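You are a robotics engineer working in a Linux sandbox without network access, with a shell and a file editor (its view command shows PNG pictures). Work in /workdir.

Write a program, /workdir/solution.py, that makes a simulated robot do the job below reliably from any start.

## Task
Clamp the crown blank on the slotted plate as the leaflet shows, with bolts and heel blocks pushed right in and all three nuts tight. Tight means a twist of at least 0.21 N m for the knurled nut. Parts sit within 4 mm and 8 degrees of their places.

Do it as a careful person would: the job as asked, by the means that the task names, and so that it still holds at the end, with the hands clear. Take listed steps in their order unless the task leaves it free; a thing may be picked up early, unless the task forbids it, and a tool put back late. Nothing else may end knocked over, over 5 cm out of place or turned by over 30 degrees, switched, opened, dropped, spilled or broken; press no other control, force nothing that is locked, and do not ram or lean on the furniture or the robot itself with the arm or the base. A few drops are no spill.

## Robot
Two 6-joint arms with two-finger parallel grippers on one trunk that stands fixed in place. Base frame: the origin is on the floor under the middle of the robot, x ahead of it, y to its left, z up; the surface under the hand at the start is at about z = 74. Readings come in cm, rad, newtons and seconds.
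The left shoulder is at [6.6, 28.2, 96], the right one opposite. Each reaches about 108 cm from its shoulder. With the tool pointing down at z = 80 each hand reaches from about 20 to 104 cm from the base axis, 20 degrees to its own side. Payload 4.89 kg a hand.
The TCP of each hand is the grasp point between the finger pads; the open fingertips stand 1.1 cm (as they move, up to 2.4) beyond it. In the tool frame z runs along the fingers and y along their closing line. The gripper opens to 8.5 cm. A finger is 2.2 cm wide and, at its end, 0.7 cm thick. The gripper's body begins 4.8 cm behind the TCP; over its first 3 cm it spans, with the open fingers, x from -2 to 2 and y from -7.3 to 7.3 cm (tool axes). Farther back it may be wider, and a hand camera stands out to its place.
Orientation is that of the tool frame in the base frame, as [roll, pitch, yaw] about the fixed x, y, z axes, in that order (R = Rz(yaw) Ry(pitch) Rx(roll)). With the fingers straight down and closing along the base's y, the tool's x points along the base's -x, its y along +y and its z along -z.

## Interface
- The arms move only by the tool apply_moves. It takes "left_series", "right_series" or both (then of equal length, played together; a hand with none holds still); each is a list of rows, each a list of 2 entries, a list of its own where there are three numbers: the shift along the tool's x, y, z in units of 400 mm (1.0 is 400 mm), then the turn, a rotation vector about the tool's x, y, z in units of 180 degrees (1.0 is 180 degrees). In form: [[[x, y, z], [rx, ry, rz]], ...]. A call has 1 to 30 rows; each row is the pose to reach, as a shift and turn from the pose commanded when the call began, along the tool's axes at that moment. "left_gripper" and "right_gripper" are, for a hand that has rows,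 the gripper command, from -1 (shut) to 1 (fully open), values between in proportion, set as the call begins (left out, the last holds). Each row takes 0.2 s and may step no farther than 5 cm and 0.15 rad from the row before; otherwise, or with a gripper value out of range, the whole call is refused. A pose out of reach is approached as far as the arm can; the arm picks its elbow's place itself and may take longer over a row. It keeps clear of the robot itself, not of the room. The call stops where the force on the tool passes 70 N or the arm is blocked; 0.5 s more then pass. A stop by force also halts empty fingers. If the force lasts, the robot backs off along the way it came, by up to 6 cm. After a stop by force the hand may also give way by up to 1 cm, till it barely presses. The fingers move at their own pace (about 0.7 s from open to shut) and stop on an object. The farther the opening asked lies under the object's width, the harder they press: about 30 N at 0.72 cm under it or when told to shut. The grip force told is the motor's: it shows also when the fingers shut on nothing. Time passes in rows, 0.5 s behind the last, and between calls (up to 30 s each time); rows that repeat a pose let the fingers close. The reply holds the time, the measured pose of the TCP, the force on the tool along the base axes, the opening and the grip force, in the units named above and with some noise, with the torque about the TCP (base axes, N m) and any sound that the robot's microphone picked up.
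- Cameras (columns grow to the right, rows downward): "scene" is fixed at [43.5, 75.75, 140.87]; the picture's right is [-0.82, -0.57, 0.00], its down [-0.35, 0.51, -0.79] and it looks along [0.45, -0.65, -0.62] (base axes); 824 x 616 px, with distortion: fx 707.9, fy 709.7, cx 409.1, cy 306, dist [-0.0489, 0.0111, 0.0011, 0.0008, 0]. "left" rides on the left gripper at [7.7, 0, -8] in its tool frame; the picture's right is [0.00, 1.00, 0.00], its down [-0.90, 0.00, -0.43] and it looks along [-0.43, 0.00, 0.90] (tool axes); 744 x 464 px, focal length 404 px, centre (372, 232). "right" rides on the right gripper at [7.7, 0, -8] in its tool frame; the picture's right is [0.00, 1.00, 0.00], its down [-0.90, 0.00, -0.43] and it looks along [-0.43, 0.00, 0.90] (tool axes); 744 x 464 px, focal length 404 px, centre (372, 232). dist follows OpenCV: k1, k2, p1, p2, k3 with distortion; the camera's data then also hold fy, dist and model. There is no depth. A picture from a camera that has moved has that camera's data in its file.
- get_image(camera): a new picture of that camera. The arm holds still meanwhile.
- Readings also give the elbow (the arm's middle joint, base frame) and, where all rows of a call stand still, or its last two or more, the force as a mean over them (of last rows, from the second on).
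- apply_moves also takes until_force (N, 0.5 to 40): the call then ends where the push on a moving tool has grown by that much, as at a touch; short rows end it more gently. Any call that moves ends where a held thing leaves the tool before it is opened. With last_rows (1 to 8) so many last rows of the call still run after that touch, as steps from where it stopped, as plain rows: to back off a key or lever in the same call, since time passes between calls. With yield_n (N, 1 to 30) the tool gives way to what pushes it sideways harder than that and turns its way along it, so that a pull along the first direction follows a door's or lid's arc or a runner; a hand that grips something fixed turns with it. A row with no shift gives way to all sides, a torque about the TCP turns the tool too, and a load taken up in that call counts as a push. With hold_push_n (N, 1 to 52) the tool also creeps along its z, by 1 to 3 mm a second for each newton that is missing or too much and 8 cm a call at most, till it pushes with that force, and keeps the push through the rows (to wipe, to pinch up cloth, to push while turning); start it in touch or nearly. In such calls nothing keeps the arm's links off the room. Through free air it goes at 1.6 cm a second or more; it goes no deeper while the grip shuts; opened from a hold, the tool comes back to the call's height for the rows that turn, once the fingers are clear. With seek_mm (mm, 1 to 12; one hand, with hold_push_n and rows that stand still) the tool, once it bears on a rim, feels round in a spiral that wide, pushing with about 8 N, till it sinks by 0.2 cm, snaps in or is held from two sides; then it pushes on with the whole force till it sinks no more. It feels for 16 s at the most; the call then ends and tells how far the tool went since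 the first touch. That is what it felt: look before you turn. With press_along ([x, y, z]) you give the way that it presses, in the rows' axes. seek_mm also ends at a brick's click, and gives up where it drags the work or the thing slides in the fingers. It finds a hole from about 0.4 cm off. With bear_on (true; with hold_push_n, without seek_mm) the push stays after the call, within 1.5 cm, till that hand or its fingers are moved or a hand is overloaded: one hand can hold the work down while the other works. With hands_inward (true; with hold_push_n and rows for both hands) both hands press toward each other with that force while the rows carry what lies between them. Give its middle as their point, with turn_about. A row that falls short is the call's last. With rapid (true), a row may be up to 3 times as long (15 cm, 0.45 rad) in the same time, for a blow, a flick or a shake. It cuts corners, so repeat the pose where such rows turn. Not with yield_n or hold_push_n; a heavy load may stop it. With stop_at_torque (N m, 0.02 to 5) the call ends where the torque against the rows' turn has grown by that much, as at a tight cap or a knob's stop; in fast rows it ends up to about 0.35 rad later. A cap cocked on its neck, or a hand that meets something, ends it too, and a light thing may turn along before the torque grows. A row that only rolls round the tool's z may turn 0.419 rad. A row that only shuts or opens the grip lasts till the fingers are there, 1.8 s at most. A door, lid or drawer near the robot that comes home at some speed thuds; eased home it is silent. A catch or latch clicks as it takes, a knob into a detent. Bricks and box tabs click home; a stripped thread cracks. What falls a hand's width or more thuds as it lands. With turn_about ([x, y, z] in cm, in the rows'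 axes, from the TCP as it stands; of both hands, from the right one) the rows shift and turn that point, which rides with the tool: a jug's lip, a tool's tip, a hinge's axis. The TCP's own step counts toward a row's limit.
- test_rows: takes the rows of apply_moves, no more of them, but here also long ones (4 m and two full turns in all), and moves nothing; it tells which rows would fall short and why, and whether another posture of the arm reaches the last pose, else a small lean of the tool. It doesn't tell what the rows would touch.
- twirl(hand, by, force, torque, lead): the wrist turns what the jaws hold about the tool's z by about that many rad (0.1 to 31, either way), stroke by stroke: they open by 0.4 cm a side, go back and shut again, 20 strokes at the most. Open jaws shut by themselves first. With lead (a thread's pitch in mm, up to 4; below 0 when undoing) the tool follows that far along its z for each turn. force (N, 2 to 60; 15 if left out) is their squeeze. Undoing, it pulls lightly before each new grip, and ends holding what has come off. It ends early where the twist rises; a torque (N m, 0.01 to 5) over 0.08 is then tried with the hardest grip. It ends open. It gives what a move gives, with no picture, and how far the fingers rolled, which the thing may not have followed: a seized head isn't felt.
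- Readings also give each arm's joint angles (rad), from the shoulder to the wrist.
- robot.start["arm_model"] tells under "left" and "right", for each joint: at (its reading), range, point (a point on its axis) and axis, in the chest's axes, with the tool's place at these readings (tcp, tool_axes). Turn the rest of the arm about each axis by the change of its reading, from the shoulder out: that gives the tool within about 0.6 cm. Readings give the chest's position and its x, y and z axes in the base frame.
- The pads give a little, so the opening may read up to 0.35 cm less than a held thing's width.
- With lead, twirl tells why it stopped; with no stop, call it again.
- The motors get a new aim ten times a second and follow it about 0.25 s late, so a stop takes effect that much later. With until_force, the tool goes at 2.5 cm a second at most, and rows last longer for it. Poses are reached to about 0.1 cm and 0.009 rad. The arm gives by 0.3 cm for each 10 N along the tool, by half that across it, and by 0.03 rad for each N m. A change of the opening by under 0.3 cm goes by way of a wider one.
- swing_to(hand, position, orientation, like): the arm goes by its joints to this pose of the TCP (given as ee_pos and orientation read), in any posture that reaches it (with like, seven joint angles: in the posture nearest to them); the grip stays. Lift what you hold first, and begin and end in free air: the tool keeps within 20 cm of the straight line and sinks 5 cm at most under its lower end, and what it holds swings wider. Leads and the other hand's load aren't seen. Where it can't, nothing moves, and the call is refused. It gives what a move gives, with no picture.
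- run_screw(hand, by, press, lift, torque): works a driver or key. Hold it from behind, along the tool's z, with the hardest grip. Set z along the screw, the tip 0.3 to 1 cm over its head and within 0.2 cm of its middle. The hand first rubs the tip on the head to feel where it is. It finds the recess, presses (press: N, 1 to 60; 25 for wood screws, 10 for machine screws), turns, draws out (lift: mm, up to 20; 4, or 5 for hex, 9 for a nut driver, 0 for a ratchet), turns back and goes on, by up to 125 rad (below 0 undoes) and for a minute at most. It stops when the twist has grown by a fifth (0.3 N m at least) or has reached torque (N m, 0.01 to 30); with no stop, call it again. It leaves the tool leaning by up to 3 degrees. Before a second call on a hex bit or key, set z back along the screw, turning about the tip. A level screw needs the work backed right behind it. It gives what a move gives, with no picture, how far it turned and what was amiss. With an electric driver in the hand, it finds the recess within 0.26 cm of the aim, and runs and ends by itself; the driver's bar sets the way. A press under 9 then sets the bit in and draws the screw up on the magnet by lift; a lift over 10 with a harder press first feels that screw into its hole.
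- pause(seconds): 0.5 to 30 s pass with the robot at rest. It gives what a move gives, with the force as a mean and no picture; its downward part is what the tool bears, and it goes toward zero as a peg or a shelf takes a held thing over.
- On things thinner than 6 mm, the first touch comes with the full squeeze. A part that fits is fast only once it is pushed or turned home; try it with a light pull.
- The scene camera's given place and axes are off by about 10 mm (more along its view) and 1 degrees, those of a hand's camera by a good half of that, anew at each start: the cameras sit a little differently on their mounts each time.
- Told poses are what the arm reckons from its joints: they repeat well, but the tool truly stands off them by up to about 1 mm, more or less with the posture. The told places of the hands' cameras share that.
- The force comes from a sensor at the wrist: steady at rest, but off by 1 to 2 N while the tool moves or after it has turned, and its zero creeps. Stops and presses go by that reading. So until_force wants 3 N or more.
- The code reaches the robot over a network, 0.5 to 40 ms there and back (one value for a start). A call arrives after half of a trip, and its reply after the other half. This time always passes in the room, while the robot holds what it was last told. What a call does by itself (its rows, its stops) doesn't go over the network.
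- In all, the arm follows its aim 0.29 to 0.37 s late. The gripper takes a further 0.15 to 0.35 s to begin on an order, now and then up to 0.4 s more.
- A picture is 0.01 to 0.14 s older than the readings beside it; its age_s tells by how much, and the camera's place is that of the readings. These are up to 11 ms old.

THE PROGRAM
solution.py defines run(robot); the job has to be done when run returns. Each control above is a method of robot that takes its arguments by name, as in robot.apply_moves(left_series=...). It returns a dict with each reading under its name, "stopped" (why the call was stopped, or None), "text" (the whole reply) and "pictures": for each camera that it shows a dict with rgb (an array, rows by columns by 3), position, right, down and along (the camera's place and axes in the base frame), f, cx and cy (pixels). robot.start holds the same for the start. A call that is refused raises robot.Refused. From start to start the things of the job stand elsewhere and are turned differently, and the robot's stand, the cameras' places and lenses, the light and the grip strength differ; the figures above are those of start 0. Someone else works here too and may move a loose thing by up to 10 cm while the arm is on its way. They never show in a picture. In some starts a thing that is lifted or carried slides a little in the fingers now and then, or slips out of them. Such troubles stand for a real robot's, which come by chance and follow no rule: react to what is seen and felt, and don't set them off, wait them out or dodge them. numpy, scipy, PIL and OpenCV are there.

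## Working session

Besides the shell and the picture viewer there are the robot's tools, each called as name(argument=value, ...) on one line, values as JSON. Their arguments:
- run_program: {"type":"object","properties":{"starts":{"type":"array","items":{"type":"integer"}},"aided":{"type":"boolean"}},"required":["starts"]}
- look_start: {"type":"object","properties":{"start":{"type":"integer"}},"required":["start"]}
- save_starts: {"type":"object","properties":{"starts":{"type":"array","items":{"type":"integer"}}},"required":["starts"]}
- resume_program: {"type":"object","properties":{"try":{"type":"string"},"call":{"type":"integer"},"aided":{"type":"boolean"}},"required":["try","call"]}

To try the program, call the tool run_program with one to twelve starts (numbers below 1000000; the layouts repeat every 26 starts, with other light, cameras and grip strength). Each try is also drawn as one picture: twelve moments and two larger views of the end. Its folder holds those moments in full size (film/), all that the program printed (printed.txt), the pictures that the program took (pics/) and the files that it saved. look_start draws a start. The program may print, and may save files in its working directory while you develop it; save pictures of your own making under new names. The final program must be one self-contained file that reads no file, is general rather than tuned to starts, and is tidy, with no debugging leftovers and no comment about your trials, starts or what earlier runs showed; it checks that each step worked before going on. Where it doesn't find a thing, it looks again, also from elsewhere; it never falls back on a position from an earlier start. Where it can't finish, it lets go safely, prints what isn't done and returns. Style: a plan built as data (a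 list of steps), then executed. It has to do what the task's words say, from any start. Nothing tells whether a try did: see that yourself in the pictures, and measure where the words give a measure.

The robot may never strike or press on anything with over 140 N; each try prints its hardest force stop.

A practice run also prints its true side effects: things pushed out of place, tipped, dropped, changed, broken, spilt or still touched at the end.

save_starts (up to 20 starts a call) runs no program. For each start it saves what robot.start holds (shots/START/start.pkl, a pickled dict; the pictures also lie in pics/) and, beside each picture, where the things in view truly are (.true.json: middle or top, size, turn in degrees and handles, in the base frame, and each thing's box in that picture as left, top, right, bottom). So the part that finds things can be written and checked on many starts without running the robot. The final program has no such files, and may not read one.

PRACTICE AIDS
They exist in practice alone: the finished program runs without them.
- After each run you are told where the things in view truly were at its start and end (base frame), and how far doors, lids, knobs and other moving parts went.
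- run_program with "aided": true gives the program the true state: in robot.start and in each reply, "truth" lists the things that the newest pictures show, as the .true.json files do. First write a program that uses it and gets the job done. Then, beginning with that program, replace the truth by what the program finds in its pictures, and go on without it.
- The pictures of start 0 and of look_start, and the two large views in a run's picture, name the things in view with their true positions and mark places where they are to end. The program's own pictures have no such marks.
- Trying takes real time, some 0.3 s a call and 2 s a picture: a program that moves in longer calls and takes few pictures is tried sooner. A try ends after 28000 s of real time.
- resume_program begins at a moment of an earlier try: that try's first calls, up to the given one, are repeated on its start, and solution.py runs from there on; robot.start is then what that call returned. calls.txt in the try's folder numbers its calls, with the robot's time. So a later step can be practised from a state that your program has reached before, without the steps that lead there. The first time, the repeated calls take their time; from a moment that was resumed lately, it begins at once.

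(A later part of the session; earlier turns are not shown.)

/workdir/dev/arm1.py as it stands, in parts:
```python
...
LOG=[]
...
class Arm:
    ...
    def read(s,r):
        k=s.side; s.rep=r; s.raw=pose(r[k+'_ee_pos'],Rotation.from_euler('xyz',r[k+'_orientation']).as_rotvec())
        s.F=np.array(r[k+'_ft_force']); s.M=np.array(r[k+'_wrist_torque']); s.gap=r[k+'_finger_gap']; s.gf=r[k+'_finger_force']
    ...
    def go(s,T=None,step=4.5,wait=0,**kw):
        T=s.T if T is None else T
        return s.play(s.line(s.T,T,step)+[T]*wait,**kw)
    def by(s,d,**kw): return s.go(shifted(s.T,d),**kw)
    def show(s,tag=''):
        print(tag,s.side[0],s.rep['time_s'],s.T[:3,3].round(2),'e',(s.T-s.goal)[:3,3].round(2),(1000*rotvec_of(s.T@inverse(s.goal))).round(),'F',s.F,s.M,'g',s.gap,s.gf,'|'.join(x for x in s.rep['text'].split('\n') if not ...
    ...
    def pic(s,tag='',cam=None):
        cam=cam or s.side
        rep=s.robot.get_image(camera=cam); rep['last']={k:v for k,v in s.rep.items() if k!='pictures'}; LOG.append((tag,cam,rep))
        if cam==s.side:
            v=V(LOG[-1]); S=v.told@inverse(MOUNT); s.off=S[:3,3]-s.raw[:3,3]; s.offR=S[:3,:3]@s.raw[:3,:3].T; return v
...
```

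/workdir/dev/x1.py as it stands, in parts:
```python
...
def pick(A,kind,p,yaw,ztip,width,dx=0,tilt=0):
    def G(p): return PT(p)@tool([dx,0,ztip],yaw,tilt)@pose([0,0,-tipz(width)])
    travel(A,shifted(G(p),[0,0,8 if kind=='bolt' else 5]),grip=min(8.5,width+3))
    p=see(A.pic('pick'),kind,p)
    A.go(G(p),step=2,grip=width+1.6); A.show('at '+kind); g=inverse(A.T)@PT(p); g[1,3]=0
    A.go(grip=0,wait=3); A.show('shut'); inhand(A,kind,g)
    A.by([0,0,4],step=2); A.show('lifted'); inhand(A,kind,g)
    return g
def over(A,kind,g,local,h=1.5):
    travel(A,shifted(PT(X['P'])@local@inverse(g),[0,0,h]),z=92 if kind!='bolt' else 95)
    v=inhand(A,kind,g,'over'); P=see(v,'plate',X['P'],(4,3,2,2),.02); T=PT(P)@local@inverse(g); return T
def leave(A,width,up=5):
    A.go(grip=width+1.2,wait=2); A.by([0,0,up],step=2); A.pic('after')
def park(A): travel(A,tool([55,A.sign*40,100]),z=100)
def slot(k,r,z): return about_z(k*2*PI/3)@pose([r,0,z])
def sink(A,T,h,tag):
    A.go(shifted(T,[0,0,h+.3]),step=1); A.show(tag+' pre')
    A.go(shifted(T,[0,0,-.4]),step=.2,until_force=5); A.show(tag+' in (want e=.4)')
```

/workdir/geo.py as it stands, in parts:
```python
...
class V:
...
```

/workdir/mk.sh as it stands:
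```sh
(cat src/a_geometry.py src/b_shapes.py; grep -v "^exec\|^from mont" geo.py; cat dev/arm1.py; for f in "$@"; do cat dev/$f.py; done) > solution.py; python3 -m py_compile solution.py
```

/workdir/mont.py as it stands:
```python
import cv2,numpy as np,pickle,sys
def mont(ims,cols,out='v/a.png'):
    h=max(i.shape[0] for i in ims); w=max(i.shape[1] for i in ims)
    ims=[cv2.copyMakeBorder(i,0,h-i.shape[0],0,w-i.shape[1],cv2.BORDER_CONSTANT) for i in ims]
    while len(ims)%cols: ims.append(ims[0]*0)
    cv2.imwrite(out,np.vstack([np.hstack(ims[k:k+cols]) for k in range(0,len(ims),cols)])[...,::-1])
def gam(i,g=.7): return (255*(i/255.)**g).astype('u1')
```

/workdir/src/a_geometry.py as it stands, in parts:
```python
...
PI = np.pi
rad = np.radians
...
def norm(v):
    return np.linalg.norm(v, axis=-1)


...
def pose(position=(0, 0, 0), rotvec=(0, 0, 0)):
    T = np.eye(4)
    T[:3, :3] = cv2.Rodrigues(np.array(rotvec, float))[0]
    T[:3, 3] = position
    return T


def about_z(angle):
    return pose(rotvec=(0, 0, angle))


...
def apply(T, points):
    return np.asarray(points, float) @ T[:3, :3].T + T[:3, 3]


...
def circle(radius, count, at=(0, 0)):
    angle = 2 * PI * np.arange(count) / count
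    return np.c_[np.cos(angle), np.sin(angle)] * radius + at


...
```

```bash
cd /workdir; cat > o.sh <<'E'
d=$(ls -d runs/*${1}* | tail -1); sed -e 's/([a-z]* hand): the force on the tool changed by as much as was asked.*/F/' -e 's/  */ /g' -e 's/\[ /[/g' -e 's/\. / /g' -e 's/stops so far[^|]*//' $d/out.txt
E
sh o.sh | grep ' in '; python3 -c "
from geo import *
L=[V(l) for l in pickle.load(open('runs/009_start22/log.pkl','rb'))]
mont([gam(L[i].rgb[::-1,::-1],.6)[:340,200:560] for i in (0,1,3,4,15,16,18,19,20,21,22,23,24,25,26,28,29,31,32,33)],5)
"
```

```text
button in (want e=.4) r 16.0 [86.06 -0.97 79.34] e [0.01 -0.01 0.3 ] [-0 -0 -0.] F [0.1 0.1 0.4] [-0.01 0.02 -0.02] g 1.57 39.9 stopped in row 10 F
button in (want e=.4) r 32.7 [81.33 1.67 79.78] e [0.05 -0.02 0.44] [-2 5 2.] F [-0.5 0.4 1.2] [-0.05 -0.07 0.03] g 1.57 39.6 stopped in row 10 F
button in (want e=.4) r 50.8 [81.36 -3.59 79.3 ] e [0.04 0.05 0.27] [-3 0 2.] F [0.5 0.9 0.8] [0.02 0 -0.03] g 1.59 40.1 stopped in row 10 F
blank in (want e=.4) r 68.4 [82.93 -0.95 81.63] e [0.03 -0.01 0.22] [6 0 8.] F [0.5 -0.3 -2.9] [0.01 -0.03 -0.01] g 5.19 39.4 stopped in row 11 F
bolt pre l 87.7 [72.24 -1.06 82.61] e [0.28 -0.07 2.47] [-0 -15 0.] F [-0.8 -0.3 4.6] [0.09 -0.01 -0.01] g 0.96 40.0 |stopped in row 3 (left hand): the force on the tool passed its limit at 79 N (the readings are from after the stop); the commanded pose is now the measured one
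bolt in (want e=.4) l 88.8 [72.28 -1.07 82.62] e [0.32 -0.08 3.18] [-0 -10 1.] F [-0.4 0.3 1.8] [0 -0.07 0 ] g 0.96 39.3 |stopped in row 3 F
slide l 98.3 [75 -0.99 82.59] e [-0.46 0.04 -0.02] [3 4 -0.] F [-2.1 5.1 0.2] [0.14 -0.01 -0.03] g 0.96 40.0 |stopped in row 3 F
heel in (want e=.4) l 114.3 [71.93 -0.79 79.61] e [0.05 -0.02 0.36] [0 0 -1.] F [0 0.3 -0.5] [-0.08 0.01 -0.01] g 2.41 40.6 |stopped in row 4 F
slide l 124.6 [75.21 -0.9 79.66] e [-0.63 -0.1 0.03] [-2 16 -2.] F [0.2 -0.4 -0.5] [-0.05 0.12 0.02] g 2.41 39.9 |stopped in row 3 F
```

View /workdir/v/a.png

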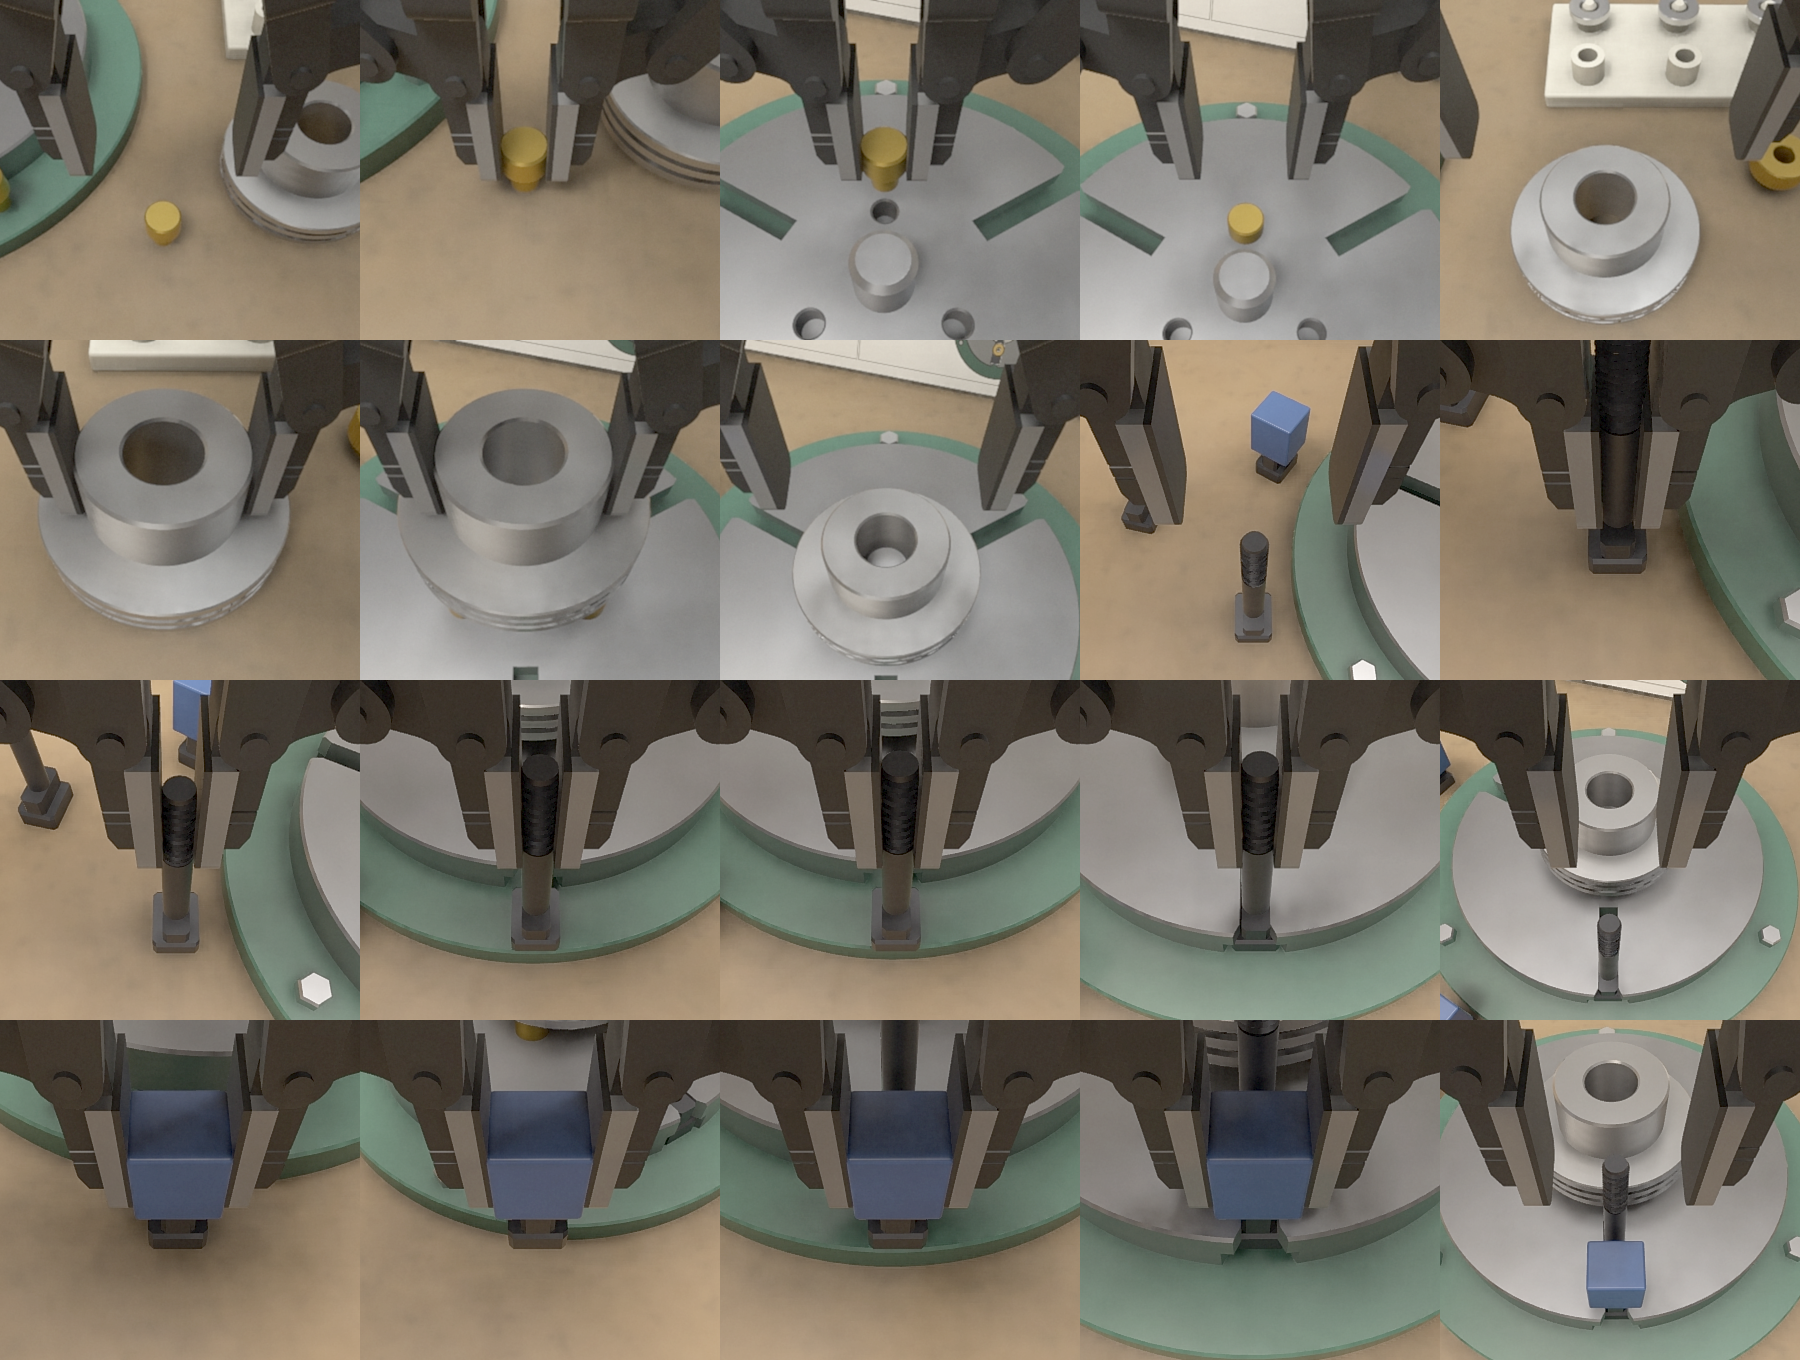

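```bash
cd /workdir; cat > dev/e5.py <<'E'
def tr(): print([(t['name'],t['centre'],t['yaw'],t['tilt'],t['foot_top_z'],t['size']) for t in LOG[-1][2]['truth'] if norm(np.array(t['centre'][:2])-[77,-1])<3])
def main(robot):
    L=Arm(robot,'left'); R=Arm(robot,'right')
    a=rad(157)
    g=pick(L,'strap',[64.6-.4*np.cos(a),21.6-.4*np.sin(a),74,a],PI,.25,2.4,dx=.4)
    T=over(L,'strap',g,slot(0,5.62,5.5),5); sink(L,T,3.6,'strap'); leave(L,2.4,7); tr()
    park(L)
    g=pick(R,'washer',[91,-20.8,75.8,0],0,-.1,2.4)
    T=over(R,'washer',g,slot(0,5.62,6.9)@about_z(PI),4); 
    sink(R,T,2.2,'washer'); leave(R,2.4,7); tr()
    g=pick(R,'nut',[63.2,-23.1,74,0],0,.5,2.8)
    T=over(R,'nut',g,slot(0,5.62,9.1)@about_z(PI),2); sink(R,T,0,'nut'); R.pic()
    R.go(wait=4,hold_push_n=5); R.show('push'); R.pic()
    for k in range(6):
        R.read(robot.twirl(hand='right',by=6.28 if k<2 else 25,lead=1.5,torque=.3,force=15)); R.show('twirl'); R.pic(); tr()
        if k==0: print({k:v for k,v in R.rep.items() if k[:4] not in('left','righ','ches','trut','text')})
    R.by([0,0,6]); R.pic(); tr()
E
sh mk.sh x1 e5
```

```text
(no output)
```

resume_program(try="009_start22", call=107, aided=true)

```text
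start 22: the program ran to its end; ended at 386 s after 57 calls; force stops 1, the hardest at 79 N; side effects: none; picture: runs/010_start22/film.png
truly, at the start (base frame, cm): crown blank middle [77.1, -21.8, 75.9], turned -86.0 degrees; rest button middle [73.3, -14.7, 75.1], turned -58.0 degrees; tee bolt middle [86.9, 19.5, 77.9], turned -15.0 degrees; heel block middle [72.3, 7.7, 76.2], turned -33.0 degrees; strap clamp middle [64.6, 21.6, 74.7], turned 157.0 degrees; clamp washer middle [91.0, -20.8, 76.0], turned -90.0 degrees; rest button middle [74.4, -7.2, 76.3], turned -109.0 degrees; tee bolt middle [80.5, 13.4, 77.9], turned 0.0 degrees; heel block middle [90.4, 12.0, 76.2], turned -34.0 degrees; strap clamp middle [73.2, 25.7, 74.7], turned -14.0 degrees; clamp washer middle [91.0, -26.0, 76.0], turned -90.0 degrees; rest button middle [95.3, -29.3, 75.1], turned -95.0 degrees; tee bolt middle [84.7, 34.0, 77.9], turned 2.0 degrees; heel block middle [94.0, 34.6, 76.2], turned 31.0 degrees; strap clamp middle [70.3, 39.2, 74.7], turned -178.0 degrees; clamp washer middle [91.0, -31.2, 76.0], turned -90.0 degrees
truly, at the end (base frame, cm): crown blank middle [82.8, -1.0, 80.0], turned -86.0 degrees; tee bolt middle [86.9, 19.5, 77.9], turned -15.0 degrees; heel block middle [75.0, -1.0, 77.4], turned -1.0 degrees; strap clamp middle [77.0, -1.0, 80.2], turned 179.0 degrees; clamp washer middle [77.4, -1.0, 81.1], turned -93.0 degrees; tee bolt middle [77.4, -1.0, 79.2], turned -2.0 degrees; heel block middle [90.4, 12.0, 76.2], turned -34.0 degrees; strap clamp middle [73.2, 25.7, 74.7], turned -14.0 degrees; clamp washer middle [91.0, -26.0, 76.0], turned -90.0 degrees; tee bolt middle [84.7, 34.0, 77.9], turned 2.0 degrees; heel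 block middle [94.0, 34.6, 76.2], turned 31.0 degrees; strap clamp middle [70.3, 39.2, 74.7], turned -178.0 degrees; knurled nut middle [80.9, -41.8, 74.8], turned -102.0 degrees; knurled nut middle [80.9, -30.5, 74.8], turned -128.0 degrees; knurled nut middle [77.5, -1.0, 82.1], turned 126.0 degrees; button block middle [89.1, -26.0, 75.2], turned -90.0 degrees
```

```bash
cd /workdir; sh o.sh
```

```text
 see strap [65.025 21.477 74 2.743] [0.057 0.033 0 0.003]
at strap l 131.9 [64.67 21.64 76.52] e [0.01 0.01 0.01] [-3 -0 -3.] F [2 -0.4 0.2] [0.07 0.24 0.01] g 4.0 0.0 
shut l 133.7 [64.67 21.63 76.52] e [0 -0.01 0 ] [9 2 -0.] F [1.5 -0.5 0.4] [0.13 0.19 0.01] g 2.41 39.5 
 inhand strap [-0.026 0.007 -0.037 0.001 0.003 0.004]
lifted l 135.0 [64.65 21.63 80.51] e [-0.02 -0.02 0.01] [0 0 0.] F [1 -0.6 -2.6] [0.1 0.12 0 ] g 2.41 40.2 
 inhand strap [-0.018 0.011 -0.051 0.003 0.005 0.005]
 inhand strap [0.002 0.014 -0.038 0.004 -0.004 0.004]
 see plate [83.005 -0.923 74.033 3.139] [0.055 0.057 0.003 -0.003]
strap pre l 139.0 [77.03 -0.86 85.95] e [0.04 0.04 -0 ] [-0 -1 -2.] F [1.3 0.3 -1.1] [-0.05 0.17 0 ] g 2.41 39.6 
strap in (want e=.4) l 144.2 [76.99 -0.94 82 ] e [0 -0.04 0.35] [-0 -1 -2.] F [-0.3 -0.8 -0.7] [0.13 -0.04 0 ] g 2.41 39.8 |stopped in row 22 F
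[('heel block', [75.1, -1.0, 77.4], -1.0, 0, [75.2, 79.5], [2.2, 2.4, 4.3]), ('strap clamp', [76.9, -1.0, 80.2], 180.0, 0, [79.5, 80.9], [5.8, 2.4, 1.4]), ('tee bolt', [77.4, -1.0, 79.1], -1.0, 0, [75.2, 83.1], [2.4, 1.8, 7.9])]
 see washer [91.023 -20.716 75.8 -0 ] [0.023 0.084 0 -0 ]
at washer r 155.9 [91 -20.7 77.94] e [-0.02 0.01 -0.02] [3 -5 8.] F [0.1 0.4 0.2] [-0.05 0.05 0.01] g 4.03 0.2 
shut r 157.9 [91.01 -20.7 78.03] e [0.01 0 0.09] [-2 -0 -0.] F [0.2 0.2 0.5] [-0.02 0.06 -0.01] g 2.41 40.0 
 inhand washer [0.085 -0.045 0.057 -0.015 -0.018 -0 ]
lifted r 159.2 [91.04 -20.71 81.95] e [0.03 -0.01 -0.08] [2 0 0.] F [0.6 0.2 -0.6] [-0.01 0.11 -0.02] g 2.41 40.0 
 inhand washer [0.048 -0.028 0.137 -0.014 -0.025 -0 ]
 inhand washer [0.042 -0.018 0.115 -0.01 -0.022 -0 ]
 see plate [82.902 -0.941 74.053 3.143] [-0.048 0.039 0.023 0.001]
washer pre r 163.2 [77.29 -1.01 85.61] e [0.03 -0.05 0.02] [-3 1 -1.] F [0.4 -0.2 -0.1] [0.03 0.07 -0.01] g 2.41 40.1 
washer in (want e=.4) r 166.7 [77.29 -0.95 83.24] e [0.03 0.01 0.55] [-3 -0 -2.] F [-0.6 -0.1 0.7] [-0.01 -0.03 0 ] g 2.41 39.4 |stopped in row 15 F
[('heel block', [75.1, -1.0, 77.4], -1.0, 0, [75.2, 79.5], [2.2, 2.4, 4.3]), ('strap clamp', [76.9, -1.0, 80.2], 180.0, 0, [79.5, 80.9], [5.8, 2.4, 1.4]), ('clamp washer', [77.4, -1.0, 81.1], -91.0, 0, [80.9, 81.3], [2.4, 2.4, 0.4]), ('tee bolt', [77.4, -1.0, 79.1], -1.0, 0, [75.2, 83.1], [2.4, 1.8, 7.9])]
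 see nut [63.143 -23.028 74 -0 ] [-0.057 0.072 0 -0 ]
at nut r 173.8 [63.05 -23.08 76.78] e [-0.09 -0.06 0.04] [-0 5 -2.] F [0.1 0.4 0.4] [-0.06 0.02 -0.01] g 4.35 0.0 
shut r 175.8 [63.06 -23.08 76.76] e [0.01 0 -0.02] [2 -0 -0.] F [-0.1 0.4 0.1] [-0.07 -0.01 0 ] g 2.81 39.8 
 inhand nut [0.056 0.01 -0.047 -0.001 -0.018 -0 ]
lifted r 177.1 [63.14 -23.15 80.72] e [0.01 -0.02 -0.03] [-2 0 0.] F [0 0.4 -1.1] [-0.08 0 -0.01] g 2.81 39.4 
 inhand nut [-0.013 0.005 0.062 0.002 -0.029 0 ]
 inhand nut [0.022 0.006 0.017 0.004 -0.03 0 ]
 see plate [82.916 -1.041 74.05 3.137] [-0.034 -0.061 0.02 -0.005]
nut pre r 180.9 [77.22 -1.04 86.18] e [0.02 -0.03 -0.05] [1 -4 -3.] F [0 0.2 -0.5] [-0.05 0.01 0 ] g 2.81 39.1 
nut in (want e=.4) r 182.3 [77.22 -1.04 85.54] e [0.02 -0.03 0.01] [-1 4 -3.] F [0.3 -0.2 -0.2] [0.05 0.02 0.02] g 2.81 39.6 
push r 184.0 [77.18 -1.06 84.84] e [-0.02 -0.01 -0.7 ] [5 -3 -0.] F [1.4 1.7 5.3] [0.18 -0.07 -0.02] g 2.81 39.9 
twirl r 213.8 [77.27 -0.95 84.8 ] e [0.08 0.1 -0.74] [5 11 11.] F [0 -0.1 -0.2] [0.03 0 0.02] g 4.21 0.0 |fingers rolled: 6.283|strokes: 4
[('heel block', [75.0, -1.0, 77.4], -1.0, 0, [75.2, 79.5], [2.2, 2.4, 4.3]), ('strap clamp', [76.9, -1.0, 80.2], 180.0, 0, [79.5, 80.9], [5.8, 2.4, 1.4]), ('clamp washer', [77.4, -1.0, 81.1], -91.0, 0, [80.9, 81.3], [2.4, 2.4, 0.4]), ('tee bolt', [77.3, -1.0, 79.1], -2.0, 0, [75.2, 83.1], [2.4, 1.8, 7.9])]
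{'stopped': None, 'time_s': 213.8, '
twirl r 243.8 [77.28 -0.96 84.69] e [0.09 0.09 -0.85] [6 8 14.] F [-0.1 -0.3 -0.2] [0.08 -0.04 0 ] g 4.21 0.1 |fingers rolled: 6.283|strokes: 4
[('heel block', [75.0, -1.0, 77.4], -1.0, 0, [75.2, 79.5], [2.2, 2.4, 4.3]), ('strap clamp', [77.0, -1.0, 80.2], 180.0, 0, [79.5, 80.9], [5.8, 2.4, 1.4]), ('clamp washer', [77.4, -1.0, 81.1], -92.0, 0, [80.9, 81.3], [2.4, 2.4, 0.4]), ('tee bolt', [77.3, -1.0, 79.1], -2.0, 0, [75.2, 83.1], [2.4, 1.8, 7.9])]
twirl r 309.9 [77.41 -1.02 84.43] e [0.21 0.03 -1.12] [-15 -5 -2254.] F [4.4 4.7 1.3] [-0.88 0.81 -0.24] g 4.15 0.1 |fingers rolled: 17.977|strokes: 7
[('heel block', [75.0, -1.0, 77.4], -1.0, 0, [75.2, 79.5], [2.2, 2.4, 4.3]), ('strap clamp', [77.0, -1.0, 80.2], 180.0, 0, [79.5, 80.9], [5.8, 2.4, 1.4]), ('clamp washer', [77.4, -1.0, 81.1], -93.0, 0, [80.9, 81.3], [2.4, 2.4, 0.4]), ('tee bolt', [77.4, -1.0, 79.1], -2.0, 0, [75.2, 83.1], [2.4, 1.8, 7.9])]
twirl r 359.4 [77.36 -1.05 84.2 ] e [0.16 -0.01 -1.34] [-2 2 -715.] F [1.8 2 0.1] [-0.36 0.32 -0.08] g 4.23 0.0 |fingers rolled: 7.749|strokes: 5|stopped: the twist at the wrist rose to the torque asked for
[('heel block', [75.0, -1.0, 77.4], -1.0, 0, [75.2, 79.5], [2.2, 2.4, 4.3]), ('strap clamp', [77.0, -1.0, 80.2], 180.0, 2, [79.4, 81.0], [5.8, 2.4, 1.4]), ('clamp washer', [77.4, -1.0, 81.1], -93.0, 2, [80.8, 81.3], [2.4, 2.4, 0.4]), ('tee bolt', [77.4, -1.0, 79.2], -2.0, 1, [75.2, 83.2], [2.4, 1.8, 7.9])]
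twirl r 372.4 [77.38 -1.1 84.28] e [0.18 -0.06 -1.26] [-4 4 -984.] F [2.3 2.3 0.4] [-0.45 0.42 -0.13] g 4.15 0.0 |fingers rolled: 0.244|strokes: 2|stopped: the twist at the wrist rose to the torque asked for
[('heel block', [75.0, -1.0, 77.4], -1.0, 0, [75.2, 79.5], [2.2, 2.4, 4.3]), ('strap clamp', [77.0, -1.0, 80.2], 180.0, 2, [79.4, 81.0], [5.8, 2.4, 1.4]), ('clamp washer', [77.4, -1.0, 81.1], -93.0, 2, [80.8, 81.3], [2.4, 2.4, 0.4]), ('tee bolt', [77.4, -1.0, 79.2], -2.0, 1, [75.3, 83.2], [2.4, 1.8, 7.9])]
twirl r 385.2 [77.41 -1.13 84.27] e [0.22 -0.08 -1.28] [-7 7 -1180.] F [2.7 2.5 0.7] [-0.49 0.49 -0.15] g 4.15 0.1 |fingers rolled: 0.017|strokes: 2|stopped: the twist at the wrist rose to the torque asked for
[('heel block', [75.0, -1.0, 77.4], -1.0, 0, [75.2, 79.5], [2.2, 2.4, 4.3]), ('strap clamp', [77.0, -1.0, 80.2], 179.0, 2, [79.4, 81.0], [5.8, 2.4, 1.4]), ('clamp washer', [77.4, -1.0, 81.1], -93.0, 2, [80.8, 81.3], [2.4, 2.4, 0.4]), ('tee bolt', [77.4, -1.0, 79.2], -2.0, 1, [75.3, 83.2], [2.4, 1.8, 7.9])]
[('heel block', [75.0, -1.0, 77.4], -1.0, 0, [75.2, 79.5], [2.2, 2.4, 4.3]), ('strap clamp', [77.0, -1.0, 80.2], 179.0, 2, [79.4, 81.0], [5.8, 2.4, 1.4]), ('clamp washer', [77.4, -1.0, 81.1], -93.0, 2, [80.8, 81.3], [2.4, 2.4, 0.4]), ('tee bolt', [77.4, -1.0, 79.2], -2.0, 1, [75.3, 83.2], [2.4, 1.8, 7.9])]
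```

```bash
cd /workdir
cat > t6.py <<'E'
from geo import *
ims=[]
SP=[(8.7,0,-10.2,2.6),(6,0,-11.8,1.2),(4,0,-13,1.2),(-5.5,0,-13.5,3),(0,0,-9.5,4.5),(0,0,-14,4.5),(0,0,-19,4.5),(0,0,-24.2,5.8)]
for i in (2,4,7,12,15,18,24,22):
    s=pickle.load(open(f'shots/{i}/start.pkl','rb')); c=s['pictures']['scene']; side='left' if i in(18,22) else 'right'
    T=pose(s[side+'_ee_pos'],Rotation.from_euler('xyz',s[side+'_orientation']).as_rotvec())
    def pr(P):
        D=apply(T,P)-c['position']; z=D@c['along']; x=D@c['right']/z;y=D@c['down']/z
        r2=x*x+y*y;k=1+c['dist'][0]*r2+c['dist'][1]*r2*r2
        return np.c_[x*k*c['f']+c['cx'],y*k*c['fy']+c['cy']],c['f']/z
    uv,sc=pr(np.array([[1,0,-11.]])); k=14/sc[0]; M=np.array([[k,0,200-k*uv[0,0]],[0,k,220-k*uv[0,1]]])
    im=cv2.warpAffine(gam(c['rgb'],.55),M,(400,440),flags=cv2.INTER_CUBIC)
    S=np.array(SP+[(7.7,0,-8.1,.2),(0,4.6,1.1,.2),(0,-4.6,1.1,.2)]); uv,sc=pr(S[:,:3])
    for p,r in zip(uv@M[:,:2].T+M[:,2],sc*k*S[:,3]): cv2.circle(im,(int(p[0]),int(p[1])),int(r),(255,0,0),1)
    ims.append(im)
mont(ims,4)
E
python3 t6.py
```

```text
(no output)
```

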